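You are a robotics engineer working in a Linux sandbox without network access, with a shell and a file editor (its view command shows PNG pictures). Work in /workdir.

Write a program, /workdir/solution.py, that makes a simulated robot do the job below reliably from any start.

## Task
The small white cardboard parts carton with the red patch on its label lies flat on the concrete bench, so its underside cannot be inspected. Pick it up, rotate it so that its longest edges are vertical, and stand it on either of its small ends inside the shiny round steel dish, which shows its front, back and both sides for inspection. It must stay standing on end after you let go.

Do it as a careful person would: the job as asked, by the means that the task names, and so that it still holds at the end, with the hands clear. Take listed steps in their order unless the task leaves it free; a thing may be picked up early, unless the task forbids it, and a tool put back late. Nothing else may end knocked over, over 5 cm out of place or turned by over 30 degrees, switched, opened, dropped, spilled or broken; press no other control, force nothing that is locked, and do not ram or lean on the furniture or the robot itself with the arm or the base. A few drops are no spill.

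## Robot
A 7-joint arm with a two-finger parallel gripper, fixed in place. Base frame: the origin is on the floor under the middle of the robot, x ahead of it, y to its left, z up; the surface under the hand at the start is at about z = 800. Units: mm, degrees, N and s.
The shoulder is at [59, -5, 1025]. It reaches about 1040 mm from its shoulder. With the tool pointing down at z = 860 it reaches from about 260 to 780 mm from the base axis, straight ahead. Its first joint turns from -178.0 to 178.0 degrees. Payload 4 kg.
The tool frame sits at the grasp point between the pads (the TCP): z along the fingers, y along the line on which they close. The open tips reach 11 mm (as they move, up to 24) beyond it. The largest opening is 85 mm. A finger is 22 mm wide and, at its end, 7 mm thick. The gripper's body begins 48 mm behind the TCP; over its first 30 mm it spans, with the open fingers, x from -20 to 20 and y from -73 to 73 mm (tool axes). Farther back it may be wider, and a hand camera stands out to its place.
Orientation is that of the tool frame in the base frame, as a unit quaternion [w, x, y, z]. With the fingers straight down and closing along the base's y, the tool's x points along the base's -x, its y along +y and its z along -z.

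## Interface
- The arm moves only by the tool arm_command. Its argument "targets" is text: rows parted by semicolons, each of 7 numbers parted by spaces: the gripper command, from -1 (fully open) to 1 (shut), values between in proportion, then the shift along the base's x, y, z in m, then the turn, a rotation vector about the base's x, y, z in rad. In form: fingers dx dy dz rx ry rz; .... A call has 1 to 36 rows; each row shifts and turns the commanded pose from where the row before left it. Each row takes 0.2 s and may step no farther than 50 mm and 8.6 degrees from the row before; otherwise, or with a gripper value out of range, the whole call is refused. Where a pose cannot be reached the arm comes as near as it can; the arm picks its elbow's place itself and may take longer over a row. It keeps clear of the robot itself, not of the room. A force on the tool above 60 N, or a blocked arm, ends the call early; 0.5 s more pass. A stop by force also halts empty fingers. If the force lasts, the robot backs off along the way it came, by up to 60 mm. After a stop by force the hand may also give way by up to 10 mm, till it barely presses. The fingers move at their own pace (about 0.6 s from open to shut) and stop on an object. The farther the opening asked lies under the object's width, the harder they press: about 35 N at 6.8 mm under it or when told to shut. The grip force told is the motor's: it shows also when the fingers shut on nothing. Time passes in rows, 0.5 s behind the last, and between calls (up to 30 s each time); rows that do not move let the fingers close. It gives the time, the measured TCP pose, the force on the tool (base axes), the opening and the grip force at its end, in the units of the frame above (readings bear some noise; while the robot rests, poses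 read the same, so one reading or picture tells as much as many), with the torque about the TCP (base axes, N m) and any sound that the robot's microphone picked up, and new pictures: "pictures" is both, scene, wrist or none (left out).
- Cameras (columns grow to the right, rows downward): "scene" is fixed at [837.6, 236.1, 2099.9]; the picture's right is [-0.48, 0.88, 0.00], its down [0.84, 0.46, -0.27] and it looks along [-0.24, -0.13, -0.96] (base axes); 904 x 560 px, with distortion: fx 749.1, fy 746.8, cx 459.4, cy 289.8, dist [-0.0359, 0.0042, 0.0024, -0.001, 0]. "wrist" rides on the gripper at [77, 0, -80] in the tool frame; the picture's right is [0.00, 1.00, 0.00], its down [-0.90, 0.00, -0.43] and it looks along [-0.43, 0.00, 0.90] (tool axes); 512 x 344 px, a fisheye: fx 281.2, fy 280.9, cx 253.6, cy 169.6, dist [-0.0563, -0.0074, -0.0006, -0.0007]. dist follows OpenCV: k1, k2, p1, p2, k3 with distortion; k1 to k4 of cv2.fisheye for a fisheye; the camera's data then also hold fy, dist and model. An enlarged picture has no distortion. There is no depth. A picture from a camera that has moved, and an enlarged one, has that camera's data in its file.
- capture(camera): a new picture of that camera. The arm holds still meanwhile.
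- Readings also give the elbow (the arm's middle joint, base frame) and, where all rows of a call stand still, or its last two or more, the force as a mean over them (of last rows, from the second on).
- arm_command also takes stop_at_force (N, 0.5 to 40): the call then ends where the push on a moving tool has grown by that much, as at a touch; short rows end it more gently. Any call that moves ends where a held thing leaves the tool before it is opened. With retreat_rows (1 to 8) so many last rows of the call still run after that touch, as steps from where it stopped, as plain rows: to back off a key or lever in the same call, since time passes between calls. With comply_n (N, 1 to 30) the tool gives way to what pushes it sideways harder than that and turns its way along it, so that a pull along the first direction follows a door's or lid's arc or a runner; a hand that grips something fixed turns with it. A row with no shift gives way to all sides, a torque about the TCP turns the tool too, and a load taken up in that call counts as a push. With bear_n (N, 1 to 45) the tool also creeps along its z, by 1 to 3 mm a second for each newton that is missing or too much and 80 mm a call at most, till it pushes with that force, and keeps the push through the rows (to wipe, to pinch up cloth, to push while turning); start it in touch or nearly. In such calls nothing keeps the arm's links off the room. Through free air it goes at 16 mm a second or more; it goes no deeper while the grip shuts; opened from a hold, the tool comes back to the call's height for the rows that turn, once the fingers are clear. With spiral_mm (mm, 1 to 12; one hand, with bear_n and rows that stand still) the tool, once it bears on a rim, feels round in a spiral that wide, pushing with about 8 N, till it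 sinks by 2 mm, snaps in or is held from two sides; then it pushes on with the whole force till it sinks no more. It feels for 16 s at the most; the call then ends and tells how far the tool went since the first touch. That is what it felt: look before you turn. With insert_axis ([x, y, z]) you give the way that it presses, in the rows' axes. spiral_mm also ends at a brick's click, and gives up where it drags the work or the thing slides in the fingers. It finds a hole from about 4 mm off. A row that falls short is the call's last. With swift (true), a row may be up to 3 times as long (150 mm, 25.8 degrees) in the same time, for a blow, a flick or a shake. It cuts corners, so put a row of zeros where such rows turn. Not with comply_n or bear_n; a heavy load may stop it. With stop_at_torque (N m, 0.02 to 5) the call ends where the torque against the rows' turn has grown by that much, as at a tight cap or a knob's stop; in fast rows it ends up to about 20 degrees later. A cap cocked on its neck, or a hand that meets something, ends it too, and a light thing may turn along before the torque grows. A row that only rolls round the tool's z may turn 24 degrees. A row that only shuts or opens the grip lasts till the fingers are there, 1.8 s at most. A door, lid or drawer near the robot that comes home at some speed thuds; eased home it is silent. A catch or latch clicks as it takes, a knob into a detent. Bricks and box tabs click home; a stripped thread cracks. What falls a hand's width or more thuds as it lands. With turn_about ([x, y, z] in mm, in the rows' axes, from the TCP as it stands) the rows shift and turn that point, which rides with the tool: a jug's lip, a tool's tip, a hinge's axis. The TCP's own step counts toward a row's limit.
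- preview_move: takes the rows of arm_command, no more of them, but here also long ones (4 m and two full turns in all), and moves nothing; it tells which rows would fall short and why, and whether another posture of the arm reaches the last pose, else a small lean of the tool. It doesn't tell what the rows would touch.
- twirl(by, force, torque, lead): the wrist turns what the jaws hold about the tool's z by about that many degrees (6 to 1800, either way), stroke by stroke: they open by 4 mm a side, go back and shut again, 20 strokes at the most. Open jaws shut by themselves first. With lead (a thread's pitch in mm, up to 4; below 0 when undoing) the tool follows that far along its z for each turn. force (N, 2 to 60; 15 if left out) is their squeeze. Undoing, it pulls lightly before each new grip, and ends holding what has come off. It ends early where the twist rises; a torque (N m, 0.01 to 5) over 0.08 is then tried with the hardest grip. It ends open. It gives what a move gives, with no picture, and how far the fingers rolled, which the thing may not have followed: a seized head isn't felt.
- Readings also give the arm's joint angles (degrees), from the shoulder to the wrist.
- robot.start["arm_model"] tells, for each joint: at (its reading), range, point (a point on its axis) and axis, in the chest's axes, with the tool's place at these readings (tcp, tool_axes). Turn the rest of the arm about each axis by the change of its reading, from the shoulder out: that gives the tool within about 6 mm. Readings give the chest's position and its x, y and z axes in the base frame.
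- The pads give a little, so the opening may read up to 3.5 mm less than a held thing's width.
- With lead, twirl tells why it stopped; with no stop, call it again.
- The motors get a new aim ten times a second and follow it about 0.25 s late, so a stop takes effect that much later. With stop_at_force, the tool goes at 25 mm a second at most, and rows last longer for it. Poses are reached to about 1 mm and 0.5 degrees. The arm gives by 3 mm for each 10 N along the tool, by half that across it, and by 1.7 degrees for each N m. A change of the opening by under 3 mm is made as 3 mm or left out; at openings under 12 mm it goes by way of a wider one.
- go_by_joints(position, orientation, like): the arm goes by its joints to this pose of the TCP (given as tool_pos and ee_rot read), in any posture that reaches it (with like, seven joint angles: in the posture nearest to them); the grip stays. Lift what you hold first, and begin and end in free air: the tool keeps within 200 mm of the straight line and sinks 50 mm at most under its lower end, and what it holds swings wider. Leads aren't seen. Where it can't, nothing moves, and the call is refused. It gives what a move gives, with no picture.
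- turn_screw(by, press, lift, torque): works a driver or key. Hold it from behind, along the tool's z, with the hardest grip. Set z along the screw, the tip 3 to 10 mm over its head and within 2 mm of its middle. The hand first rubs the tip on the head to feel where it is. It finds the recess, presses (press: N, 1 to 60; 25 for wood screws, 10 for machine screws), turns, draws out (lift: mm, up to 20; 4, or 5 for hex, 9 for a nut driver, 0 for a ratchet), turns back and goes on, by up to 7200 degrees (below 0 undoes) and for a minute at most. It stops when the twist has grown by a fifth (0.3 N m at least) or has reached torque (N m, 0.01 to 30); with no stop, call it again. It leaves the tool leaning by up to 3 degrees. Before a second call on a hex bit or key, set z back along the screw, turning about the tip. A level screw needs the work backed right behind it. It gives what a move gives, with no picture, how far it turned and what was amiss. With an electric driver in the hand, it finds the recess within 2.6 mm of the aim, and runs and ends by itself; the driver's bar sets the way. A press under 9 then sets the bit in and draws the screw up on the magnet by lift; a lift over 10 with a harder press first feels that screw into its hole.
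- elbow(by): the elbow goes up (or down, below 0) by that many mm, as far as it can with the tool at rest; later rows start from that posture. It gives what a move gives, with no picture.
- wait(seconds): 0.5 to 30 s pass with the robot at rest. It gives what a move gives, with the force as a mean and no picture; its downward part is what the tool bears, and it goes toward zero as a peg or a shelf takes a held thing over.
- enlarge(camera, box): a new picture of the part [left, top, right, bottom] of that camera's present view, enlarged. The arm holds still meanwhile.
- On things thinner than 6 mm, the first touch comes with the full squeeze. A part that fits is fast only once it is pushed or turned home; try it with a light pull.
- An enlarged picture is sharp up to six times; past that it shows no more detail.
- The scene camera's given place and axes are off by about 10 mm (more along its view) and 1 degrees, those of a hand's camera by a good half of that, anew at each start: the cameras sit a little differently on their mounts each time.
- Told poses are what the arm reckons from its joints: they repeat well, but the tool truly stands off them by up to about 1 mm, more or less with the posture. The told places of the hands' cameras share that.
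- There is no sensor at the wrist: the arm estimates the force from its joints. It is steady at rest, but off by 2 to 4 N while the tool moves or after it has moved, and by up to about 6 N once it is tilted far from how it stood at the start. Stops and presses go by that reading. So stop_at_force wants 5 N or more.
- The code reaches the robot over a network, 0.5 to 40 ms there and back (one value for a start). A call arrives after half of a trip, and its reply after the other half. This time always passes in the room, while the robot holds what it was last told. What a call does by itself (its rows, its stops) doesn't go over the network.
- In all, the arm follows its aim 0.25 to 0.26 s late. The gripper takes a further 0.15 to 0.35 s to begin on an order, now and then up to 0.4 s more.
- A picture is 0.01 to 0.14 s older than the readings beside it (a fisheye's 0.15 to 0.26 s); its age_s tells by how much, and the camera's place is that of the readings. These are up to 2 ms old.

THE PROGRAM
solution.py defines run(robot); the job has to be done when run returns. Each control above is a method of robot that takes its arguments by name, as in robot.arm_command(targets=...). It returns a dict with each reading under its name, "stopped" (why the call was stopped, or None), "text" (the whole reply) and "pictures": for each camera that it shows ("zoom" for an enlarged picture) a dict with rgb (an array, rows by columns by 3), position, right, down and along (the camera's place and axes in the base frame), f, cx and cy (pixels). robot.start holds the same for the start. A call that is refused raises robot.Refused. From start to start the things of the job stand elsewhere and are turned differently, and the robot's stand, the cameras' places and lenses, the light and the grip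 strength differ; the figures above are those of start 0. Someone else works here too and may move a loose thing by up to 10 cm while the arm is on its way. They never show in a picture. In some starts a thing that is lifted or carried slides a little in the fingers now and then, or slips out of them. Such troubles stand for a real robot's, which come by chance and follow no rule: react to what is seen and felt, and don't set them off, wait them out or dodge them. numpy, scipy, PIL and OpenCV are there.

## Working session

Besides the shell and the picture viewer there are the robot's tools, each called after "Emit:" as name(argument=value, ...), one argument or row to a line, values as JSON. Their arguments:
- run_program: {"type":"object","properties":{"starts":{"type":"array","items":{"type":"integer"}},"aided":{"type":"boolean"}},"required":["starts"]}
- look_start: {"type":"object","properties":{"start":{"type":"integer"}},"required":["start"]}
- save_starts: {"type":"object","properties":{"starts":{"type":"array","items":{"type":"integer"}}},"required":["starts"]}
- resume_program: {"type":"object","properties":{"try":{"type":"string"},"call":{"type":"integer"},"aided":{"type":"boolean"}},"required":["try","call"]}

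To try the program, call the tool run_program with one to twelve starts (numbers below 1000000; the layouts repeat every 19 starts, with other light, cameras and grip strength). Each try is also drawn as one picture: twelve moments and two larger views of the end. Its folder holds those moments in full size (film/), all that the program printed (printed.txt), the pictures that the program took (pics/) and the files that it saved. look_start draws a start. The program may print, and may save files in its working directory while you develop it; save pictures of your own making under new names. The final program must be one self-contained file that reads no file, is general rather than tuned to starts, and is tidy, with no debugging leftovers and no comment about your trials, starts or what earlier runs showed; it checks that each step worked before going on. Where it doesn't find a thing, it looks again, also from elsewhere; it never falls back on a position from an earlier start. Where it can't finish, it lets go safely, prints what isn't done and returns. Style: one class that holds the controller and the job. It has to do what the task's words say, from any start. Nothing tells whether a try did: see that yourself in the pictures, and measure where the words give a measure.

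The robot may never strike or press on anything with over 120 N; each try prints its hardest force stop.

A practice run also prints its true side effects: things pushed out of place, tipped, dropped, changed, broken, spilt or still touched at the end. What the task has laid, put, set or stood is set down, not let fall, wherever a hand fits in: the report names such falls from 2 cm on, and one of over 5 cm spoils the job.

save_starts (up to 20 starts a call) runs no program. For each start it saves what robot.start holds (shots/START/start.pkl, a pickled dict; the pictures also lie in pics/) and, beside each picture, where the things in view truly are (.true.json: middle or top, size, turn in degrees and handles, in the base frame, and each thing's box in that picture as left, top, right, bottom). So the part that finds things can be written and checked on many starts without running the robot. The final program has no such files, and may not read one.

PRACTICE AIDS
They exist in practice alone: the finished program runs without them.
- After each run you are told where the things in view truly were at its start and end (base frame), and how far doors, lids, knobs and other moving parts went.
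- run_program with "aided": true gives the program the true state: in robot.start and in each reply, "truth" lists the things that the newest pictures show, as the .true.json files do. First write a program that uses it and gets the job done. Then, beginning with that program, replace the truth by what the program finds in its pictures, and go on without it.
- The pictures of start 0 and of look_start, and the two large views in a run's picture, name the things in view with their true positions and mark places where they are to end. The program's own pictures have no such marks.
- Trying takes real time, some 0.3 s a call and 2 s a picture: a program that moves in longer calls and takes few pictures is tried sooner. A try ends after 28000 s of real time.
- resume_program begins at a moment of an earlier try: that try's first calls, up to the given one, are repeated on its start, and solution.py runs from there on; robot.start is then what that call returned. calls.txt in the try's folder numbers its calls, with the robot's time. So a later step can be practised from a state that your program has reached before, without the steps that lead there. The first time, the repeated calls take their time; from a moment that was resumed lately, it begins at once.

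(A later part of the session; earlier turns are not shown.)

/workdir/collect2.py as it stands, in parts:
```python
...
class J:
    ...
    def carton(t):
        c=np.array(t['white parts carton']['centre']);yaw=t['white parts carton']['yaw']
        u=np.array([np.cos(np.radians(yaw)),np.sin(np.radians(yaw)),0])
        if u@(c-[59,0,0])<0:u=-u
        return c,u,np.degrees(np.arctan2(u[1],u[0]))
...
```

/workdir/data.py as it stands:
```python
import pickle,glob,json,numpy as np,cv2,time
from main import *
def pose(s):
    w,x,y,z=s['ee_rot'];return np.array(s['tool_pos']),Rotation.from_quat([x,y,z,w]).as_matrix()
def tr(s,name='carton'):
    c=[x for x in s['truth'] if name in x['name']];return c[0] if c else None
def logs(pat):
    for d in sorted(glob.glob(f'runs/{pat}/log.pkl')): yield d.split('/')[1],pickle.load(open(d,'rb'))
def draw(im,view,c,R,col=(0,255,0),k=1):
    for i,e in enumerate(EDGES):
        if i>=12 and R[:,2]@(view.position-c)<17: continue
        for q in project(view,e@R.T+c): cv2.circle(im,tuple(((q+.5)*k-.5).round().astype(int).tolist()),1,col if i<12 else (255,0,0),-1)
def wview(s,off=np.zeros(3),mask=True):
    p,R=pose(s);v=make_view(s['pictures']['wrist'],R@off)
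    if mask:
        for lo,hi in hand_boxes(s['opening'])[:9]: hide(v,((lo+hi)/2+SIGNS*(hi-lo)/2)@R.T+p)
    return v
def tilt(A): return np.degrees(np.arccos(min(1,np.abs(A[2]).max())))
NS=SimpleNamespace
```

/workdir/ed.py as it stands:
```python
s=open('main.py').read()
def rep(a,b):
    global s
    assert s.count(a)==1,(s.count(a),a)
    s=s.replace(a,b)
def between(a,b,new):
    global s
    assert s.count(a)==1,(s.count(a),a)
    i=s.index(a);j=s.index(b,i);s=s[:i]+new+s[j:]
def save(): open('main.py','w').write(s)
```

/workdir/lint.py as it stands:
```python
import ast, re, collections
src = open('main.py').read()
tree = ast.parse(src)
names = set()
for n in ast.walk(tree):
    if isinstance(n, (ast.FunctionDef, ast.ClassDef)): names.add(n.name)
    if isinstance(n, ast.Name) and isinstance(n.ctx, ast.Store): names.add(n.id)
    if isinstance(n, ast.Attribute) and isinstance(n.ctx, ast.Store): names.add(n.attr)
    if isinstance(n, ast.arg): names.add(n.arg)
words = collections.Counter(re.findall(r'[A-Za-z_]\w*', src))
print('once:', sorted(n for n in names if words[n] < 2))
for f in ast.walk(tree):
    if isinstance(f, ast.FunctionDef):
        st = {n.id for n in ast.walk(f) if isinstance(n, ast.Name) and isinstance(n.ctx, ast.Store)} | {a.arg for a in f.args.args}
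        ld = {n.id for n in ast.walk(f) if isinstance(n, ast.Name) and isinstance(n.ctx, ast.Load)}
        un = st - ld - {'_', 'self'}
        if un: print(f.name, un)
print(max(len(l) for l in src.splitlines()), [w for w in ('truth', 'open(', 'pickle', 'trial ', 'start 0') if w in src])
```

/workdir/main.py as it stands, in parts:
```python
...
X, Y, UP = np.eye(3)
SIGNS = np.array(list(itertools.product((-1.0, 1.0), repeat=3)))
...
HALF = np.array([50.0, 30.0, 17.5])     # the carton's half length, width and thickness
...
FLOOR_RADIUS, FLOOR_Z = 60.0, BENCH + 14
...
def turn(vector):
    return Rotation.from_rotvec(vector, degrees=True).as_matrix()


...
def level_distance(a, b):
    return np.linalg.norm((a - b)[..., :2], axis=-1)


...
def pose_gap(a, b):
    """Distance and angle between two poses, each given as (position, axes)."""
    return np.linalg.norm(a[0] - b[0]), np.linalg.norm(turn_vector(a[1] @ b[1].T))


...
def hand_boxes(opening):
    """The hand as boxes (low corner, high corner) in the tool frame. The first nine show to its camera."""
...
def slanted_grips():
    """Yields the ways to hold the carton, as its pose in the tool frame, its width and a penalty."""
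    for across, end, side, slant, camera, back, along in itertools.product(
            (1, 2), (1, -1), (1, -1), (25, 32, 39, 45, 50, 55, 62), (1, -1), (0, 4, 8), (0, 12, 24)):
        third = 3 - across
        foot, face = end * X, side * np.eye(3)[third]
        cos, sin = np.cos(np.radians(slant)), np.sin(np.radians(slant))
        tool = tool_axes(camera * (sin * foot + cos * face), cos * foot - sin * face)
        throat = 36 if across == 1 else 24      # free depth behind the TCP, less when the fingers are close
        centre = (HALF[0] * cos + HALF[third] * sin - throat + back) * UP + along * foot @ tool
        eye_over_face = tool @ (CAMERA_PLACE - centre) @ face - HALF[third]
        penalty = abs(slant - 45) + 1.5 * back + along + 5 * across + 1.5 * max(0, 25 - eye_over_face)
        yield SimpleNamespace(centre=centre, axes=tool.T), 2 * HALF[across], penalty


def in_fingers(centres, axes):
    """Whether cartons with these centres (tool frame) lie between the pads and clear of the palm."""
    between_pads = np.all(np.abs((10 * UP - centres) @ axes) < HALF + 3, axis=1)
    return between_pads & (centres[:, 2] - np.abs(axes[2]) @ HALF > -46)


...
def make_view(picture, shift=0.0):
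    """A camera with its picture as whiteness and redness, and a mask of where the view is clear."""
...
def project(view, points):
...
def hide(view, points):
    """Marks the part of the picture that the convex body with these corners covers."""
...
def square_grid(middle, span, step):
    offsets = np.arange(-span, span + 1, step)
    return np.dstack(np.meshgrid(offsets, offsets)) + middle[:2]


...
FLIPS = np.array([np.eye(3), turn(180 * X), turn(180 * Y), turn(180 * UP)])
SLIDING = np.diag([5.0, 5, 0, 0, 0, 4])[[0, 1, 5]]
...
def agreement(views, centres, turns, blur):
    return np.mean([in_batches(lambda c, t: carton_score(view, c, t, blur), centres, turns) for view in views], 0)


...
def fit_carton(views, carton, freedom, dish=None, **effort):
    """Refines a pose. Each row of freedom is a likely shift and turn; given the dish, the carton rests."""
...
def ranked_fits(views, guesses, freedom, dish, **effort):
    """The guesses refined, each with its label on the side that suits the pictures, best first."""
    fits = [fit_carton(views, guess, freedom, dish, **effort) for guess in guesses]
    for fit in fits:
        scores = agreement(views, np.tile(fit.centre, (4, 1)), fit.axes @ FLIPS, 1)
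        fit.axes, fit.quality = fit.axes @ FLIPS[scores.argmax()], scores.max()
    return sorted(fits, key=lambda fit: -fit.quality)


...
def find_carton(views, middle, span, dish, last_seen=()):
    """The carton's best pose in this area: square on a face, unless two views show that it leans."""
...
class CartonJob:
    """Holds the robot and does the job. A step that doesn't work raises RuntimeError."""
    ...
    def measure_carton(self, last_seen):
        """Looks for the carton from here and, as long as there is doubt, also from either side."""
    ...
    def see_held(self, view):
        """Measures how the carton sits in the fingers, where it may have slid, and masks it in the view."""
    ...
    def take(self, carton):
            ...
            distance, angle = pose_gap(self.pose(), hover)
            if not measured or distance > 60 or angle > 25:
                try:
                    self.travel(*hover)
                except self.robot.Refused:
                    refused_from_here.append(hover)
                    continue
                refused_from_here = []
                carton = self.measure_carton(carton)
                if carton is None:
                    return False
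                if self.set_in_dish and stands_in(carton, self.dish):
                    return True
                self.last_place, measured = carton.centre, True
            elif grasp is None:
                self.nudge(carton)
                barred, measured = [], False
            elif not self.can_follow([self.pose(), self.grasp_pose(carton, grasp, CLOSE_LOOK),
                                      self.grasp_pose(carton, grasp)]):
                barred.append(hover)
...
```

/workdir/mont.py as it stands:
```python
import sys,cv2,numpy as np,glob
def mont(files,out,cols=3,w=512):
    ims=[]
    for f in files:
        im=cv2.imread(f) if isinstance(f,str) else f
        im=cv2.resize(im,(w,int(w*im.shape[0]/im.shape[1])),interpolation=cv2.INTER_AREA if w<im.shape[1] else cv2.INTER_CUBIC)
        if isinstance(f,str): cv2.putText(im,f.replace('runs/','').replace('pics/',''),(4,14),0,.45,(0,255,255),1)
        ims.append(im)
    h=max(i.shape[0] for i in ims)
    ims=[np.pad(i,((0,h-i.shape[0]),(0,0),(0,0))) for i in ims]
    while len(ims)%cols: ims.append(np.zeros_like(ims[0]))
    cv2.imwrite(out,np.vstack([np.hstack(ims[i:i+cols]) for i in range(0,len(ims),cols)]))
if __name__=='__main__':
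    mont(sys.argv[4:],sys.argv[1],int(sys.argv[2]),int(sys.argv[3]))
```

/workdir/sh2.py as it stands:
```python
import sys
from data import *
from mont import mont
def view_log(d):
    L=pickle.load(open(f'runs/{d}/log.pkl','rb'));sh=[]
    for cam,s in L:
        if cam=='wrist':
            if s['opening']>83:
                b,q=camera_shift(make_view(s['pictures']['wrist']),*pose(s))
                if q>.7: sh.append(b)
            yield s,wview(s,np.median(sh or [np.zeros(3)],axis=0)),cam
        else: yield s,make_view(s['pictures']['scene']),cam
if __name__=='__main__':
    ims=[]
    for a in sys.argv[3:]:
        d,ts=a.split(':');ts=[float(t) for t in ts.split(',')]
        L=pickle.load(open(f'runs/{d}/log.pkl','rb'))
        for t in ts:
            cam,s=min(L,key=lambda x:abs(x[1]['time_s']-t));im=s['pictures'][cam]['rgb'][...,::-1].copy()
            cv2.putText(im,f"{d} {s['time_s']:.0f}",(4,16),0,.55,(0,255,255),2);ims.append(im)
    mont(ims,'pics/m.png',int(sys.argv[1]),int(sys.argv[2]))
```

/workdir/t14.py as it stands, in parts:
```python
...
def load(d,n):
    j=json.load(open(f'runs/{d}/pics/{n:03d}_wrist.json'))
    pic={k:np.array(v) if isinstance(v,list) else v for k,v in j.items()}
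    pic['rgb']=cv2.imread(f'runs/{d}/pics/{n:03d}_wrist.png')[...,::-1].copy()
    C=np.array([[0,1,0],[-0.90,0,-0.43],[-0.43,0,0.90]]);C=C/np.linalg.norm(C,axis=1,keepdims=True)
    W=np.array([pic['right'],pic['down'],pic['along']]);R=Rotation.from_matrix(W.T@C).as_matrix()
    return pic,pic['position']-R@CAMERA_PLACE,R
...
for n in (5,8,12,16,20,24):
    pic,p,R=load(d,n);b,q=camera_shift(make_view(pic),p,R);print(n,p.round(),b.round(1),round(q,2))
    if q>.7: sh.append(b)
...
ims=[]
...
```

```bash
cd /workdir && cat > t15.py <<'EOF'
exec(open('t14.py').read().split("ims=[]")[0])
import main
pic,p,R=load(d,24)
print('dip',np.degrees(np.arcsin(-R[2,2])))
dish=NS(centre=np.array([548,-335,FLOOR_Z]))
v=make_view(pic,R@off)
for lo,hi in hand_boxes(85)[:9]: hide(v,((lo+hi)/2+SIGNS*(hi-lo)/2)@R.T+p)
pic2,p2,R2=load(d,20);v2=make_view(pic2,R2@off)
for lo,hi in hand_boxes(85)[:9]: hide(v2,((lo+hi)/2+SIGNS*(hi-lo)/2)@R2.T+p2)
c=find_carton([v2],p,100,dish);c=fit_carton([v],c,SLIDING/2,dish);print(c.centre,c.quality)
G=[h for h,w,pen in slanted_grips() if w==60]
g=min(G,key=lambda h:pose_gap((h.centre,h.axes),((c.centre-p)@R,R.T@c.axes))[1])
_f=main.fit_carton
def spy(views,carton,*a,**k):
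    r=_f(views,carton,*a,**k);print('  start',((carton.centre-P[0])@P[1]).round(1),'fit',((r.centre-P[0])@P[1]).round(1),round(r.quality,3),round(pose_gap((0*X,r.axes),(0*X,carton.axes))[1],1));last[:]=[r];return r
main.fit_carton=spy
last=[];ims=[]
for trial in range(4):
    J=CartonJob.__new__(CartonJob);J.dish=dish;J.grasp=NS(held=g,width=60);J.held=NS(centre=(c.centre-p)@R*[1,0,1],axes=g.axes)
    o=off+np.random.default_rng(trial).normal(size=3)*.15*(trial>0)
    for n in (27,31,33):
        pic,*P=load(d,n);J.pose=lambda:P;v=make_view(pic,P[1]@o)
        for lo,hi in hand_boxes(60)[:9]: hide(v,((lo+hi)/2+SIGNS*(hi-lo)/2)@P[1].T+P[0])
        try: J.see_held(v)
        except RuntimeError as e: print(n,e)
        im=pic['rgb'][...,::-1].copy();draw(im,v,last[0].centre,last[0].axes);ims.append(im)
mont(ims[:6],'pics/m.png',3,512)
EOF
python t15.py
```

```text
5 [603. -78. 987.] [-6.8 -2.1  7.1] 0.88
8 [655.  -5. 896.] [-6.8 -2.1  6.9] 0.85
12 [656.  -4. 826.] [-6.8 -2.   7. ] 0.86
16 [607. -80. 986.] [-6.8 -2.1  7.1] 0.88
20 [675.  47. 895.] [-6.8 -2.1  6.9] 0.86
24 [675.  48. 827.] [-6.7 -2.1  6.9] 0.83
dip 44.92032317973289
[680.05122801  54.45824823 817.5       ] 0.737564094465542
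  start [-2.6  0.  14.4] fit [-2.6  0.1 15. ] 0.588 0.3
  start [-2.6  0.1 15. ] fit [-3.   0.1 15.3] 0.462 0.4
  start [-3.   0.1 15.3] fit [-2.8  0.1 15.1] 0.516 0.0
  start [-2.6  0.  14.4] fit [-2.6  0.2 15. ] 0.589 0.3
  start [-2.6  0.2 15. ] fit [-2.9  0.2 15.2] 0.462 0.1
  start [-2.9  0.2 15.2] fit [-2.8  0.3 15.1] 0.516 0.0
  start [-2.6  0.  14.4] fit [-2.6  0.  15. ] 0.588 0.4
  start [-2.6  0.  15. ] fit [-2.9  0.  15.2] 0.462 0.2
  start [-2.9  0.  15.2] fit [-2.8  0.1 15.1] 0.516 0.0
  start [-2.6 -0.  16.4] fit [-2.5 -0.3 15.3] 0.588 0.8
  start [-2.5 -0.3 15.3] fit [-2.7 -0.3 15.4] 0.465 0.5
  start [-2.7 -0.3 15.4] fit [-2.6 -0.2 15.2] 0.517 0.2
```

```bash
cd /workdir && python mont.py pics/m.png 3 512 $(for n in 012 016 020 024 027 047; do echo runs/021_start1010/pics/${n}_wrist.png; done); for n in 027 031 033; do cat runs/021_start1010/pics/${n}_wrist.json | cut -c1-200; echo; done; cat runs/021_start1010/printed.txt; ls runs/021_start1010/film
```

```text
{"position": [673.6, 45.8, 1030.3], "right": [0.8358, -0.549, -0.0002], "down": [-0.5174, -0.7877, -0.3343], "along": [0.1834, 0.2795, -0.9425], "f": 281.2, "cx": 253.6, "cy": 169.6, "fy": 280.9, "dis

{"position": [391.7, -310.2, 941.6], "right": [0.1639, 0.9864, 0.0001], "down": [0.414, -0.0689, 0.9077], "along": [0.8955, -0.1487, -0.4197], "f": 281.2, "cx": 253.6, "cy": 169.6, "fy": 280.9, "dist"

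{"position": [424.8, -313.2, 960.5], "right": [0.1604, 0.987, -0.0039], "down": [0.3279, -0.0495, 0.9434], "along": [0.931, -0.1526, -0.3316], "f": 281.2, "cx": 253.6, "cy": 169.6, "fy": 280.9, "dist"

Setback: the carton does not sit well in the fingers.
Done: the carton stands on end in the dish.
00_0s.png
01_2s.png
02_8s.png
03_22s.png
04_28s.png
05_49s.png
06_57s.png
07_68s.png
08_73s.png
09_86s.png
10_94s.png
11_100s.png
```

View /workdir/pics/m.png

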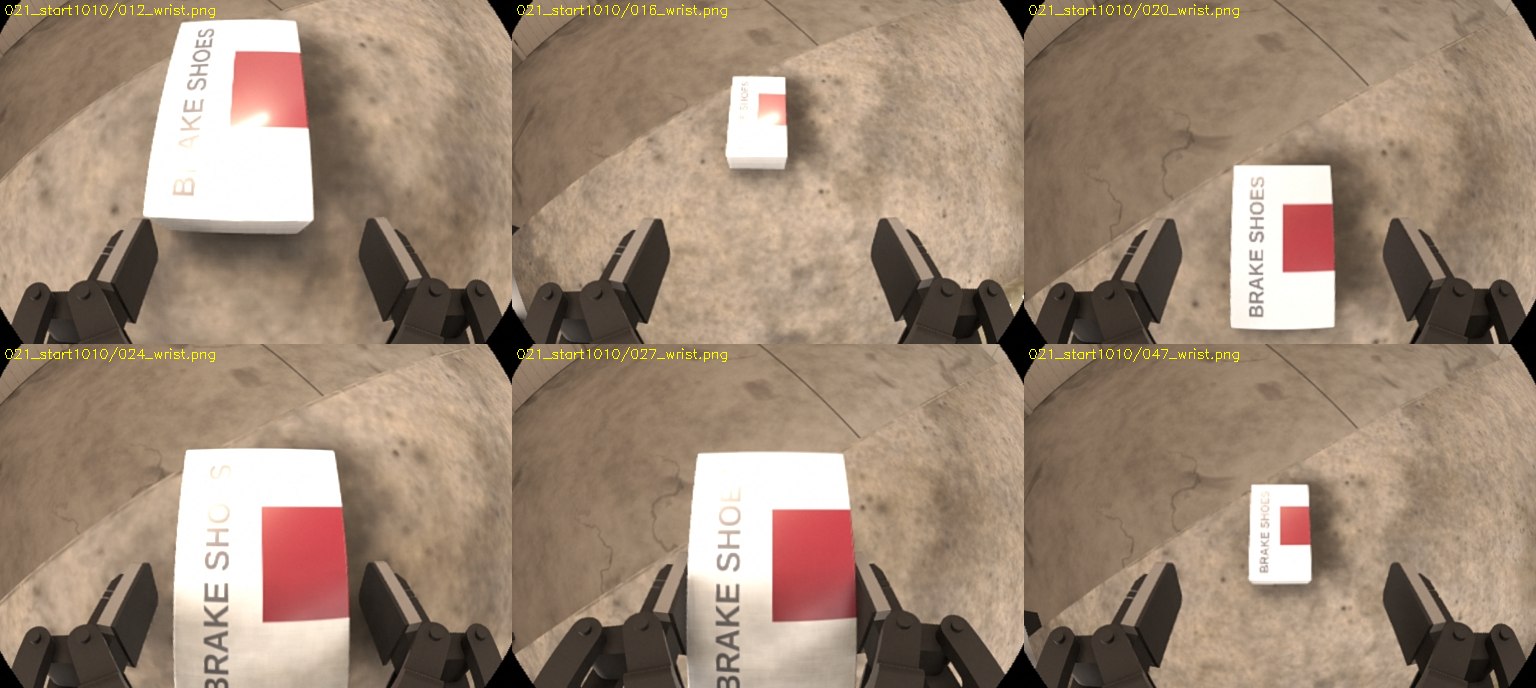

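```bash
cd /workdir && cat > t16.py <<'EOF'
exec(open('t15.py').read().split("_f=main")[0].replace("print(n,p.round(),b.round(1),round(q,2))","pass"))
h=NS(centre=np.array([-2.6,0.1,15.]),axes=g.axes)
for n in (31,33):
    pic,p,R=load(d,n);v=make_view(pic,R@off)
    for lo,hi in hand_boxes(60)[:9]: hide(v,((lo+hi)/2+SIGNS*(hi-lo)/2)@R.T+p)
    x,y,z=R.T
    freedom = np.array([np.r_[2 * x, 0, 0, 0], np.r_[2 * z, 0, 0, 0], np.r_[y, 0, 0, 0], np.r_[0, 0, 0, 1.7 * y]])
    centres = h.centre + square_grid(np.zeros(2), 54, 2).reshape(-1, 2) @ [X, UP]
    centres = centres[in_fingers(centres, h.axes)]
    s=agreement([v], p + centres @ R.T, np.tile(R@h.axes, (len(centres), 1, 1)), 3)
    s2=s- 0.002 * np.linalg.norm(centres - h.centre, axis=1)
    for k in range(5):
        i=s2.argmax();c=centres[i]
        f=fit_carton([v],NS(centre=p+R@c,axes=R@h.axes),freedom)
        print(n,c.round(1),s[i].round(3),s2[i].round(3),'->',((f.centre-p)@R).round(1),round(f.quality,3),round(pose_gap((0*X,f.axes),(0*X,R@h.axes))[1],1))
        s2[np.linalg.norm(centres-c,axis=1)<5]=-1
EOF
python t16.py
```

```text
5 [603. -78. 987.] [-6.8 -2.1  7.1] 0.88
8 [655.  -5. 896.] [-6.8 -2.1  6.9] 0.85
12 [656.  -4. 826.] [-6.8 -2.   7. ] 0.86
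16 [607. -80. 986.] [-6.8 -2.1  7.1] 0.88
20 [675.  47. 895.] [-6.8 -2.1  6.9] 0.86
24 [675.  48. 827.] [-6.7 -2.1  6.9] 0.83
dip 44.92032317973289
[680.05122801  54.45824823 817.5       ] 0.737564094465542
31 [-2.6  0.1 15. ] 0.48 0.48 -> [-3.   0.1 15.3] 0.462 0.4
31 [ 1.4  0.1 19. ] 0.383 0.372 -> [-3.   0.1 15.3] 0.446 0.5
31 [-4.6  0.1 21. ] 0.372 0.359 -> [-3.   0.1 15.5] 0.445 0.6
31 [-0.6  0.1  9. ] 0.348 0.336 -> [-2.6  0.1 14.4] 0.443 0.8
31 [ 5.4  0.1 15. ] 0.305 0.289 -> [-2.9  0.1 15.1] 0.427 0.1
33 [-2.6  0.1 15. ] 0.529 0.529 -> [-2.9  0.1 15.1] 0.515 0.0
33 [ 1.4  0.1 19. ] 0.407 0.396 -> [-2.9  0.1 15.3] 0.499 0.1
33 [-4.6  0.1 21. ] 0.397 0.384 -> [-3.   0.1 15.5] 0.498 0.3
33 [-0.6  0.1  9. ] 0.376 0.363 -> [-2.4  0.1 14.1] 0.497 1.1
33 [-6.6  0.1 27. ] 0.344 0.319 -> [-3.2  0.2 16.1] 0.442 1.3
```

```bash
cd /workdir && cat > t17.py <<'EOF'
exec(open('t14.py').read().split("ims=[]")[0].replace("print(n,p.round(),b.round(1),round(q,2))","pass"))
dish=NS(centre=np.array([548,-335,FLOOR_Z]))
def V(n,o=85):
    pic,p,R=load(d,n);v=make_view(pic,R@off)
    for lo,hi in hand_boxes(o)[:9]: hide(v,((lo+hi)/2+SIGNS*(hi-lo)/2)@R.T+p)
    return v,p,R
c=find_carton([V(5)[0]],np.array([655,3,818.]),170,dish);print(c.centre.round(),c.quality,c.axes.round(2).tolist())
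v=V(16)[0]
c2=find_carton([v],c.centre,170,dish,[c]);print(c2.centre.round(),c2.quality,c2.axes.round(2).tolist())
for n in (16,20,24):
    v=V(n)[0];f=fit_carton([v],c2,SLIDING/2,dish)
    print(n,f.centre.round(1),agreement([v],np.tile(f.centre,(4,1)),f.axes@FLIPS,1).round(3))
c=f;_,p,R=V(24)
for k in range(4):
    J=CartonJob.__new__(CartonJob);J.dish=dish
    G=[h for h,w,pen in slanted_grips() if w==60]
    g=min(G,key=lambda h:pose_gap((h.centre,h.axes),((c.centre-p)@R,R.T@c.axes@FLIPS[k]))[1])
    J.grasp=NS(held=g,width=60);J.held=NS(centre=(c.centre-p)@R*[1,0,1],axes=g.axes)
    for n in (27,31,33):
        v,*P=V(n,60);J.pose=lambda:P
        try: J.see_held(v);print(k,n,J.held.centre.round(1),round(pose_gap((X,J.held.axes),(X,g.axes))[1],1))
        except RuntimeError as e: print(k,n,e)
EOF
python t17.py
```

```text
[660.   2. 818.] 0.7395513722965796 [[0.54, -0.84, -0.0], [0.84, 0.54, 0.0], [0.0, -0.0, 1.0]]
[679.  54. 818.] 0.6967333152267764 [[0.55, 0.84, 0.0], [0.84, -0.55, -0.0], [0.0, 0.0, -1.0]]
16 [678.9  53.8 817.5] [0.697 0.611 0.244 0.697]
20 [679.8  54.1 817.5] [0.721 0.848 0.144 0.721]
24 [679.9  54.4 817.5] [0.565 0.725 0.05  0.565]
0 27 [-0.7  0.2 12.6] 5.3
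0 31 [26.2 -0.1 44. ] 0.8
0 33 the carton does not sit well in the fingers
1 27 [-2.6  0.1 14.8] 0.2
1 31 [-2.9  0.1 15.3] 0.2
1 33 [-2.9  0.1 15.2] 0.0
2 27 the carton does not sit well in the fingers
2 31 the carton does not sit well in the fingers
2 33 the carton does not sit well in the fingers
3 27 [-0.7  0.2 12.6] 5.3
3 31 [26.2 -0.1 44. ] 0.8
3 33 the carton does not sit well in the fingers
```

```bash
cd /workdir && cat > t18.py <<'EOF'
from data import *
from mont import mont
from sh2 import view_log
from multiprocessing import Pool
def one(d):
    out=[];gripped=False
    for s,v,cam in view_log(d):
        if s['opening']<80: gripped=True;continue
        t=tr(s)
        if cam!='wrist' or not t or abs(t['centre'][2]-817.5)>2: continue
        c=np.array(t['centre'],float);px=project(v,c[None])[0]
        if not(40<px[0]<470 and 30<px[1]<310) or np.linalg.norm(c-v.position)>450: continue
        yaw=[t[k] for k in t if 'turn' in k or 'yaw' in k][0]
        dish=NS(centre=np.array([0,0,FLOOR_Z]))
        fs=[fit_carton([v],NS(centre=c,axes=turn(yaw*UP)@F),SLIDING/2,dish,blurs=(2,1),crowd=60) for F in FLIPS[[0,1,3]]]
        f=max(fs,key=lambda f:f.quality)
        if f.quality<.4: continue
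        A=f.axes if f.axes[2,2]>0 else f.axes@FLIPS[1]
        sc=agreement([v],np.tile(f.centre,(4,1)),A@FLIPS,1)
        out.append((d,s['time_s'],gripped,sc,px))
    return out
if __name__=='__main__':
    ds=[p.split('/')[1] for p in sorted(glob.glob('runs/0[12]*/log.pkl'))]
    with Pool(4) as P: R=sum(P.map(one,ds),[])
    pickle.dump(R,open('flip.pkl','wb'))
    print(len(ds),len(R))
EOF
nproc; time python t18.py; python - <<'EOF'
import pickle,numpy as np
R=pickle.load(open('/workdir/flip.pkl','rb'))
for g in (False,True):
    S=np.array([r[3] for r in R if r[2]==g])
    old=np.isin(S.argmax(1),(1,2));new=np.isin((3*S-S[:,::-1]).argmax(1),(1,2))
    print(g,len(S),'old down',old.sum(),'new down',new.sum())
    print(np.c_[S[old],new[old]].round(2)[:45])
EOF
```

```text
2
104 660
False 535 old down 5 new down 1
[[0.49 0.51 0.51 0.22 0.  ]
 [0.43 0.52 0.52 0.43 1.  ]
 [0.49 0.55 0.55 0.32 0.  ]
 [0.62 0.67 0.67 0.4  0.  ]
 [0.43 0.51 0.51 0.25 0.  ]]
True 125 old down 9 new down 8
[[0.43 0.44 0.44 0.43 1.  ]
 [0.31 0.75 0.75 0.32 1.  ]
 [0.33 0.78 0.78 0.32 1.  ]
 [0.26 0.68 0.68 0.25 1.  ]
 [0.6  0.64 0.64 0.42 0.  ]
 [0.25 0.71 0.71 0.27 1.  ]
 [0.31 0.81 0.81 0.3  1.  ]
 [0.31 0.87 0.87 0.31 1.  ]
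 [0.16 0.62 0.62 0.17 1.  ]]
real	1m31.345s
user	2m42.436s
sys	0m7.605s
```

```bash
cd /workdir && python - <<'EOF'
from ed import *
rep('''        fit.axes, fit.quality = fit.axes @ FLIPS[scores.argmax()], scores.max()
''','''        patch_shows = scores - scores[::-1]     # against the same face turned end for end
        fit.axes, fit.quality = fit.axes @ FLIPS[np.argmax(scores + 0.5 * patch_shows)], scores.max()
''')
save()
EOF
python t17.py | head -9; python lint.py; cp main.py solution.py
```

```text
[660.   2. 818.] 0.7395513722965796 [[0.54, -0.84, -0.0], [0.84, 0.54, 0.0], [0.0, -0.0, 1.0]]
[679.  54. 818.] 0.681374451821415 [[0.55, -0.84, 0.0], [0.84, 0.55, 0.0], [0.0, 0.0, 1.0]]
16 [679.4  53.8 817.5] [0.621 0.679 0.679 0.237]
20 [679.9  54.2 817.5] [0.85  0.719 0.719 0.147]
24 [680.   54.5 817.5] [0.738 0.554 0.554 0.045]
0 27 [-2.6  0.1 14.8] 0.0
0 31 [-2.9  0.1 15.3] 0.2
0 33 [-2.8  0.1 15.1] 0.0
1 27 [-1.7  1.4  9.1] 1.6
once: ['__init__']
120 []
```

Emit:
run_program(
  starts=[1012,1013,1014,1015,1016,1017,1018,1019,1020,1021,1022,1023],
)

```text
start 1012: the program ran to its end; ended at 42 s after 26 calls; force stops 0; side effects: none; picture: runs/023_start1012/film.png
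truly, at the start (base frame, mm): white parts carton middle [680.0, 48.0, 817.0], turned 169.0 degrees; parts dish top [695.0, -325.0, 814.0], turned 125.0 degrees; steel parts dish middle [695.0, -325.0, 821.0], turned 125.0 degrees
truly, at the end (base frame, mm): white parts carton middle [694.0, -325.0, 864.0], turned -41.0 degrees; parts dish top [695.0, -325.0, 814.0], turned 125.0 degrees; steel parts dish middle [695.0, -325.0, 821.0], turned 125.0 degrees
Done: the carton stands on end in the dish.

start 1013: the program ran to its end; ended at 51 s after 29 calls; force stops 0; side effects: none; picture: runs/023_start1013/film.png
truly, at the start (base frame, mm): white parts carton middle [545.0, 170.0, 817.0], turned -42.0 degrees; parts dish top [702.0, -170.0, 814.0], turned 85.0 degrees; steel parts dish middle [702.0, -170.0, 821.0], turned 85.0 degrees
truly, at the end (base frame, mm): white parts carton middle [701.0, -173.0, 864.0], turned 116.0 degrees; parts dish top [702.0, -170.0, 814.0], turned 85.0 degrees; steel parts dish middle [702.0, -170.0, 821.0], turned 85.0 degrees
Done: the carton stands on end in the dish.

start 1014: the program ran to its end; ended at 97 s after 66 calls; force stops 0; side effects: none; picture: runs/023_start1014/film.png
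truly, at the start (base frame, mm): white parts carton middle [573.0, 312.0, 817.0], turned 26.0 degrees; parts dish top [626.0, -32.0, 814.0], turned -78.0 degrees
truly, at the end (base frame, mm): white parts carton middle [627.0, -34.0, 864.0], turned -60.0 degrees; parts dish top [626.0, -32.0, 814.0], turned -78.0 degrees; steel parts dish middle [626.0, -32.0, 821.0], turned -78.0 degrees
Trying another grip: the arm fell 14 mm short (stopped in row 2: the force on the tool changed by as much as was asked; the commanded pose now lies on the row's line, as far along as the tool got).
Trying another grip: the fingers did not close flat on the carton.
Done: the carton stands on end in the dish.

start 1015: the program ran to its end; ended at 46 s after 26 calls; force stops 0; side effects: none; picture: runs/023_start1015/film.png
truly, at the start (base frame, mm): white parts carton middle [689.0, 80.0, 817.0], turned -176.0 degrees; parts dish top [748.0, -262.0, 814.0], turned 84.0 degrees
truly, at the end (base frame, mm): white parts carton middle [746.0, -260.0, 864.0], turned -92.0 degrees; parts dish top [748.0, -262.0, 814.0], turned 84.0 degrees; steel parts dish middle [748.0, -262.0, 821.0], turned 84.0 degrees
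Done: the carton stands on end in the dish.

start 1016: the program ran to its end; ended at 48 s after 36 calls; force stops 0; side effects: none; picture: runs/023_start1016/film.png
truly, at the start (base frame, mm): white parts carton middle [660.0, 13.0, 817.0], turned 141.0 degrees; parts dish top [641.0, -272.0, 814.0], turned -93.0 degrees; steel parts dish middle [641.0, -272.0, 821.0], turned -93.0 degrees
truly, at the end (base frame, mm): white parts carton middle [640.0, -272.0, 864.0], turned 87.0 degrees; parts dish top [641.0, -272.0, 814.0], turned -93.0 degrees; steel parts dish middle [641.0, -272.0, 821.0], turned -93.0 degrees
Done: the carton stands on end in the dish.

start 1017: the program ran to its end; ended at 55 s after 29 calls; force stops 0; side effects: none; picture: runs/023_start1017/film.png
truly, at the start (base frame, mm): white parts carton middle [662.0, 51.0, 817.0], turned 151.0 degrees; parts dish top [662.0, -313.0, 814.0], turned 20.0 degrees; steel parts dish middle [662.0, -313.0, 821.0], turned 20.0 degrees
truly, at the end (base frame, mm): white parts carton middle [660.0, -311.0, 864.0], turned -162.0 degrees; parts dish top [662.0, -313.0, 814.0], turned 20.0 degrees; steel parts dish middle [662.0, -313.0, 821.0], turned 20.0 degrees
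Done: the carton stands on end in the dish.

start 1018: the program ran to its end; ended at 40 s after 26 calls; force stops 0; side effects: none; picture: runs/023_start1018/film.png
truly, at the start (base frame, mm): white parts carton middle [648.0, 232.0, 817.0], turned 94.0 degrees; parts dish top [585.0, -136.0, 814.0], turned 70.0 degrees
truly, at the end (base frame, mm): white parts carton middle [582.0, -136.0, 864.0], turned 48.0 degrees; parts dish top [585.0, -136.0, 814.0], turned 70.0 degrees; steel parts dish middle [585.0, -136.0, 821.0], turned 70.0 degrees
Done: the carton stands on end in the dish.

start 1019: the program ran to its end; ended at 91 s after 53 calls; force stops 0; side effects: none; picture: runs/023_start1019/film.png
truly, at the start (base frame, mm): white parts carton middle [724.0, 136.0, 817.0], turned -57.0 degrees; parts dish top [819.0, -65.0, 814.0], turned -91.0 degrees
truly, at the end (base frame, mm): white parts carton middle [816.0, -66.0, 864.0], turned -49.0 degrees; parts dish top [819.0, -65.0, 814.0], turned -91.0 degrees; steel parts dish middle [819.0, -65.0, 821.0], turned -91.0 degrees; petrol bottle middle [932.0, 179.0, 843.0], turned 149.0 degrees; scouring pad middle [1120.0, -170.0, 805.0]
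Setback: the carton is not in the fingers.
Done: the carton stands on end in the dish.

start 1020: the program ran to its end; ended at 68 s after 39 calls; force stops 0; side effects: none; picture: runs/023_start1020/film.png
truly, at the start (base frame, mm): white parts carton middle [791.0, 327.0, 817.0], turned -39.0 degrees; parts dish top [704.0, -276.0, 814.0], turned 93.0 degrees
truly, at the end (base frame, mm): white parts carton middle [701.0, -277.0, 864.0], turned 94.0 degrees; parts dish top [704.0, -276.0, 814.0], turned 93.0 degrees; steel parts dish middle [704.0, -276.0, 821.0], turned 93.0 degrees
Done: the carton stands on end in the dish.

start 1021: the program ran to its end; ended at 110 s after 76 calls; force stops 0; side effects: none; picture: runs/023_start1021/film.png
truly, at the start (base frame, mm): white parts carton middle [580.0, 154.0, 817.0], turned 75.0 degrees; parts dish top [768.0, -181.0, 814.0], turned 170.0 degrees
truly, at the end (base frame, mm): white parts carton middle [767.0, -179.0, 864.0], turned 19.0 degrees; parts dish top [768.0, -181.0, 814.0], turned 170.0 degrees; steel parts dish middle [768.0, -181.0, 821.0], turned 170.0 degrees; paint brush middle [1030.0, -260.0, 808.0], turned 5.0 degrees; scouring pad middle [1070.0, -120.0, 805.0]
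Setback: the carton is not in the fingers.
Setback: the carton is not in the fingers.
Setback: the carton is not in the fingers.
Done: the carton stands on end in the dish.

start 1022: the program ran to its end; ended at 46 s after 27 calls; force stops 0; side effects: none; picture: runs/023_start1022/film.png
truly, at the start (base frame, mm): white parts carton middle [461.0, 218.0, 817.0], turned 55.0 degrees; parts dish top [754.0, -233.0, 814.0], turned 31.0 degrees
truly, at the end (base frame, mm): white parts carton middle [754.0, -233.0, 864.0], turned 51.0 degrees; parts dish top [754.0, -233.0, 814.0], turned 31.0 degrees; steel parts dish middle [754.0, -233.0, 821.0], turned 31.0 degrees; paint brush middle [1030.0, -260.0, 808.0], turned 5.0 degrees
Done: the carton stands on end in the dish.

start 1023: the program ran to its end; ended at 107 s after 74 calls; force stops 0; side effects: none; picture: runs/023_start1023/film.png
truly, at the start (base frame, mm): white parts carton middle [504.0, 266.0, 817.0], turned 163.0 degrees; parts dish top [694.0, 73.0, 814.0], turned 126.0 degrees
truly, at the end (base frame, mm): white parts carton middle [694.0, 71.0, 864.0], turned -39.0 degrees; parts dish top [694.0, 73.0, 814.0], turned 126.0 degrees; steel parts dish middle [694.0, 73.0, 821.0], turned 126.0 degrees; petrol bottle middle [932.0, 229.0, 843.0], turned 149.0 degrees
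Setback: the carton is not in the fingers.
Setback: the carton is not in the fingers.
Setback: the carton is not in the fingers.
Done: the carton stands on end in the dish.
```

```bash
cd /workdir && ls runs/023_start1014/pics | grep png | tr '\n' ' '; echo; cat runs/023_start1014/calls.txt | awk '{printf "%s:%s:%s ", $1,$2,substr($4,1,3)}'; echo; python - <<'EOF'
import glob,json,numpy as np
for f in sorted(glob.glob('runs/023_start1014/pics/*_wrist.json')):
    j=json.load(open(f));print(f[-14:-11],j['position'],j['along'])
EOF
grep -h "^[0-9]* grip" runs/0[12]*/dev.txt | awk '{k=$8" skew"($12!=0); n[k]++; if(($3>62.5)||($3>37.5&&$3<56)) b[k]++} END{for(k in n) print k, n[k], b[k]+0}' | sort -n
```

```text
000_scene.png 000_wrist.png 001_scene.png 002_scene.png 005_wrist.png 008_wrist.png 018_wrist.png 020_wrist.png 025_wrist.png 028_wrist.png 032_wrist.png 053_wrist.png 057_wrist.png 061_wrist.png 064_wrist.png 068_wrist.png 070_wrist.png 076_wrist.png 
1:1.2:arm 2:2.5:arm 3:10.2:go_ 4:10.9:arm 5:11.9:pre 6:13.4:arm 7:14.1:arm 8:15.0:arm 9:18.1:arm 10:18.9:arm 11:21.5:arm 12:22.3:arm 13:22.4:pre 14:24.9:arm 15:25.6:arm 16:27.6:arm 17:28.3:arm 18:32.0:arm 19:32.1:pre 20:33.1:arm 21:33.8:arm 22:34.8:pre 23:35.9:arm 24:36.6:arm 25:37.5:arm 26:40.7:arm 27:41.4:arm 28:43.2:arm 29:44.5:arm 30:46.2:arm 31:47.3:arm 32:49.1:arm 33:50.3:arm 34:51.9:arm 35:53.2:arm 36:55.1:arm 37:56.0:arm 38:57.6:arm 39:58.8:arm 40:61.0:arm 41:62.5:arm 42:62.7:pre 43:64.6:arm 44:65.4:arm 45:66.3:pre 46:67.6:arm 47:68.3:arm 48:69.2:arm 49:72.4:arm 50:73.1:arm 51:75.1:arm 52:76.2:arm 53:77.0:arm 54:77.1:pre 55:82.4:arm 56:83.2:arm 57:84.1:arm 58:84.8:arm 59:85.7:arm 60:90.0:arm 61:91.1:arm 62:93.0:arm 63:93.8:arm 64:94.6:arm 65:95.8:arm 66:96.5:arm 
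000 [213.8, 317.7, 1164.2] [0.4303, 0.0013, -0.9027]
005 [486.8, 263.2, 1097.2] [0.3004, 0.1524, -0.9416]
008 [564.6, 306.6, 1006.6] [0.2999, 0.1434, -0.9431]
018 [492.4, 313.9, 1094.3] [0.4849, 0.2285, -0.8442]
020 [541.1, 250.7, 1095.0] [0.485, 0.2283, -0.8442]
025 [531.5, 263.2, 1093.9] [0.4965, 0.2051, -0.8435]
028 [603.3, 275.8, 1003.7] [0.497, 0.2049, -0.8432]
032 [603.0, 276.3, 933.4] [0.4989, 0.2004, -0.8432]
053 [597.2, 273.8, 1096.1] [0.1541, 0.0688, -0.9857]
057 [652.0, 295.0, 1006.7] [0.15, 0.0648, -0.9865]
061 [652.7, 296.4, 936.8] [0.1509, 0.0635, -0.9865]
064 [651.8, 296.0, 1029.4] [0.1516, 0.0623, -0.9865]
068 [498.1, -114.3, 910.2] [0.8354, 0.5232, -0.1685]
070 [523.3, -96.8, 898.7] [0.8352, 0.5237, -0.1679]
076 [463.9, -136.3, 904.3] [0.8355, 0.5247, -0.1632]
28 skew0 42 0
32 skew0 1 1
34 skew0 2 0
39 skew0 1 0
39 skew1 4 1
45 skew0 187 40
45 skew1 12 1
46 skew0 1 0
49 skew0 1 0
50 skew0 12 0
55 skew0 1 0
55 skew1 2 1
62 skew1 1 0
69 skew0 2 0
70 skew0 1 0
71 skew0 1 0
73 skew0 1 0
75 skew0 1 0
89 skew0 1 0
```

View /workdir/runs/023_start1014/film.png

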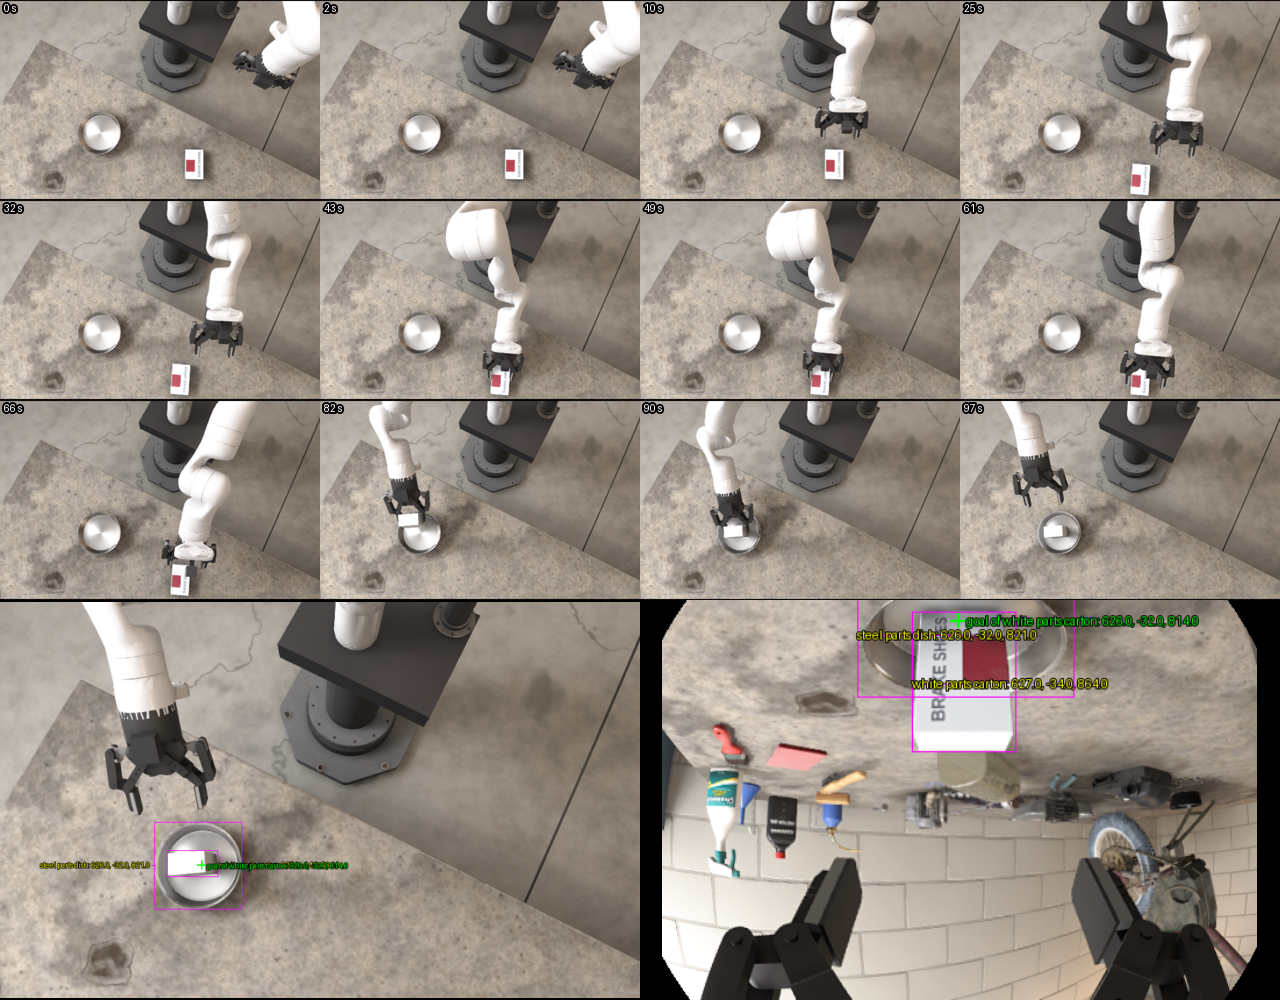

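```bash
cd /workdir && grep "^[0-9]* grip" runs/01[4-9]*/dev.txt runs/02*/dev.txt | awk '{print substr($1,6,3), "el",$8, "skew",$12, "open", int($3+0.5), "cost", $6}' | awk '{k=$2" "$3" "$4" "$5" "$6" "$7; n[k]++; r[k]=r[k]" "$1} END{for(k in n) print k, n[k], substr(r[k],1,40)}' | sort -k2,2n -k4,4n -k6,6n; python - <<'EOF'
from main import *
seen=set()
for h,w,pen in slanted_grips():
    sl=round(np.degrees(np.arccos(abs(h.axes[2,0]))))
    g=np.array(list(itertools.product(np.linspace(-1,1,201),np.linspace(-1,1,61),np.linspace(-1,1,61)))) if False else None
    key=(w,sl,round(pen-abs(sl-45),1))
    if (w,sl) in seen: continue
    seen.add((w,sl))
    third=2 if w==60 else 1
    u,v=np.meshgrid(np.linspace(-50,50,401),np.linspace(-1,1,241)*HALF[third]);P=np.zeros(u.shape+(3,));P[...,0]=u;P[...,third]=v
    P=P.reshape(-1,3)@h.axes.T+h.centre
    print(w,sl,h.centre.round(1),'deepest',P[:,2].min().round(1),'at x',P[P[:,2].argmin(),0].round(1),'within 20:',P[np.abs(P[:,0])<=20,2].min().round(1),'within 13',P[np.abs(P[:,0])<=13,2].min().round(1), 'pen',round(pen,1))
EOF
```

```text
el 28 skew 0 open 60 35  018 018 018 018 018 018 018 018 018 018
el 28 skew 0 open 61 7  018 018 018 018 018 018 018
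el 32 skew 0 open 67 1  020
el 34 skew 0 open 60 2  014 017
el 39 skew 0 open 61 1  014
el 39 skew 10 open 61 1  014
el 39 skew 20 open 61 2  016 016
el 39 skew 20 open 64 1  016
el 45 skew 0 open 35 4  015 015 017 019
el 45 skew 0 open 38 19  014 014 014 014 014 014 014 014 014 014
el 45 skew 0 open 39 20  014 014 014 014 014 014 014 014 014 014
el 45 skew 0 open 60 90  014 014 014 014 014 014 014 014 014 014
el 45 skew 0 open 61 3  014 014 017
el 45 skew 10 open 38 1  014
el 45 skew 10 open 61 1  017
el 45 skew 20 open 61 1  017
el 46 skew 0 open 60 1  014
el 49 skew 0 open 60 1  017
el 50 skew 0 open 60 6  014 014 014 015 017 020
el 55 skew 0 open 60 1  020
el 55 skew 20 open 62 1  015
el 69 skew 0 open 60 2  017 017
el 70 skew 0 open 60 1  017
el 71 skew 0 open 60 1  017
el 75 skew 0 open 60 1  017
el 89 skew 0 open 60 1  017
60.0 25 [ 0.   0.  16.7] deepest -36.0 at x -5.3 within 20: -36.0 within 13 -36.0 pen 25.0
60.0 32 [ 0.   0.  15.7] deepest -36.0 at x -11.7 within 20: -36.0 within 13 -36.0 pen 18.0
60.0 39 [ 0.   0.  13.9] deepest -36.0 at x -17.9 within 20: -36.0 within 13 -30.0 pen 11.0
60.0 45 [ 0.   0.  11.7] deepest -36.0 at x -23.0 within 20: -33.0 within 13 -25.9 pen 5.0
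60.0 50 [0.  0.  9.5] deepest -36.0 at x -27.1 within 20: -30.1 within 13 -24.1 pen 10.0
60.0 55 [0. 0. 7.] deepest -36.0 at x -30.9 within 20: -28.3 within 13 -23.4 pen 15.0
60.0 62 [0.  0.  2.9] deepest -36.0 at x -35.9 within 20: -27.4 within 13 -23.8 pen 22.0
35.0 25 [ 0.  0. 34.] deepest -24.0 at x 6.1 within 20: -24.0 within 13 -24.0 pen 30.0
35.0 32 [ 0.   0.  34.3] deepest -24.0 at x -1.1 within 20: -24.0 within 13 -24.0 pen 23.0
35.0 39 [ 0.   0.  33.7] deepest -24.0 at x -8.2 within 20: -24.0 within 13 -24.0 pen 16.0
35.0 45 [ 0.   0.  32.6] deepest -24.0 at x -14.1 within 20: -24.0 within 13 -22.8 pen 10.0
35.0 50 [ 0.   0.  31.1] deepest -24.0 at x -19.0 within 20: -24.0 within 13 -18.9 pen 15.0
35.0 55 [ 0.   0.  29.3] deepest -24.0 at x -23.8 within 20: -21.3 within 13 -16.4 pen 20.0
35.0 62 [ 0.  0. 26.] deepest -24.0 at x -30.1 within 20: -18.6 within 13 -14.8 pen 27.0
```

```bash
cd /workdir && ls runs/020_start389/film; python - <<'EOF'
import cv2,numpy as np
from mont import mont
a=cv2.imread('runs/020_start389/film/06_61s.png');print(a.shape)
b=cv2.imread('runs/023_start1014/film/06_49s.png')
mont([a[int(a.shape[0]*.25):int(a.shape[0]*.7),int(a.shape[1]*.45):int(a.shape[1]*.75)],b[int(b.shape[0]*.6):,int(b.shape[1]*.42):int(b.shape[1]*.72)],'runs/023_start1014/pics/032_wrist.png'],'pics/m.png',3,512)
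EOF
```

```text
00_0s.png
01_2s.png
02_17s.png
03_30s.png
04_37s.png
05_56s.png
06_61s.png
07_73s.png
08_79s.png
09_95s.png
10_103s.png
11_109s.png
(400, 640, 3)
```

View /workdir/pics/m.png

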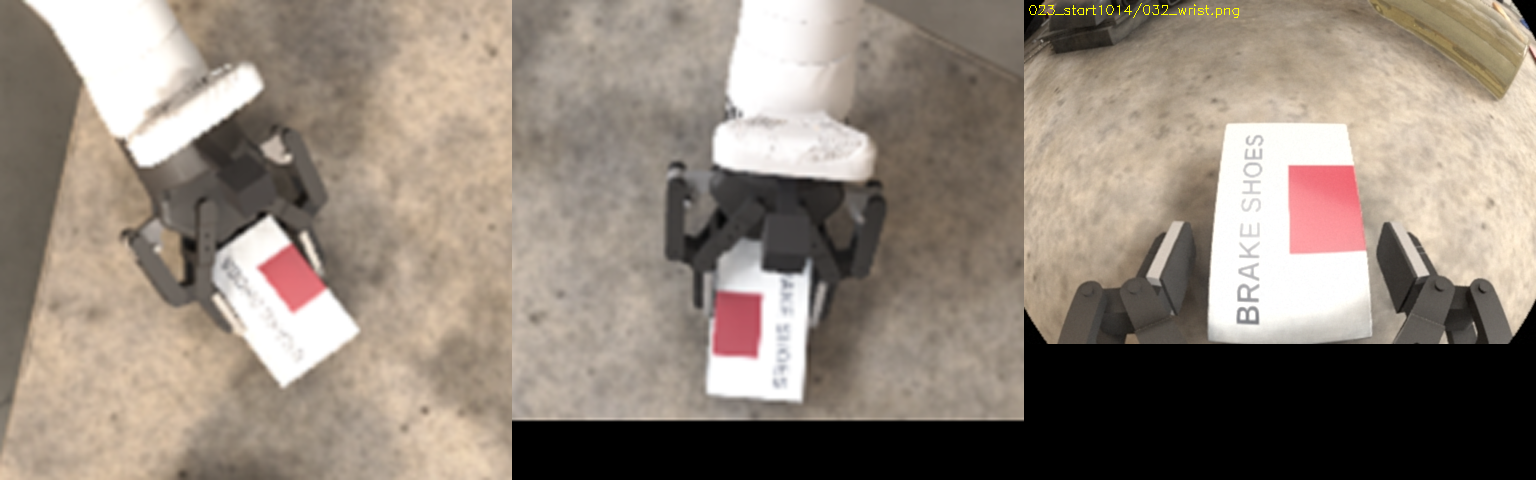

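```bash
cd /workdir && python - <<'EOF'
from ed import *
rep('''        throat = 36 if across == 1 else 24      # free depth behind the TCP, less when the fingers are close
''','''        throat = 24 if across == 2 else 29 if slant < 45 else 36    # how far behind the TCP the knuckles leave room
''')
rep('''                carton = self.measure_carton(carton)
                if carton is None:
                    return False
''','''                expected, carton = carton, self.measure_carton(carton)
                if carton is None:
                    return False
                if level_distance(carton.centre, expected.centre) > 20:
                    barred = []
''')
save()
EOF
cat mk.py; cat > h_slant.py <<'EOF'
import random as _r
_sg = slanted_grips
_want = _r.SystemRandom().choice([25, 32, 32, 39, 39])
def slanted_grips():
    for h, w, pen in _sg():
        sl = round(np.degrees(np.arccos(abs(h.axes[2, 0]))))
        yield h, w, pen + (0 if sl == _want and w == 60 else 60)
EOF
python mk.py h_slant.py && python lint.py
```

```text
import sys
extra = '\n'.join(open(a).read() if a.endswith('.py') else a for a in sys.argv[1:])
open('solution.py', 'w').write(open('main.py').read() + open('dev.py').read().replace('#EXTRA', extra))
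once: ['__init__']
120 []
```

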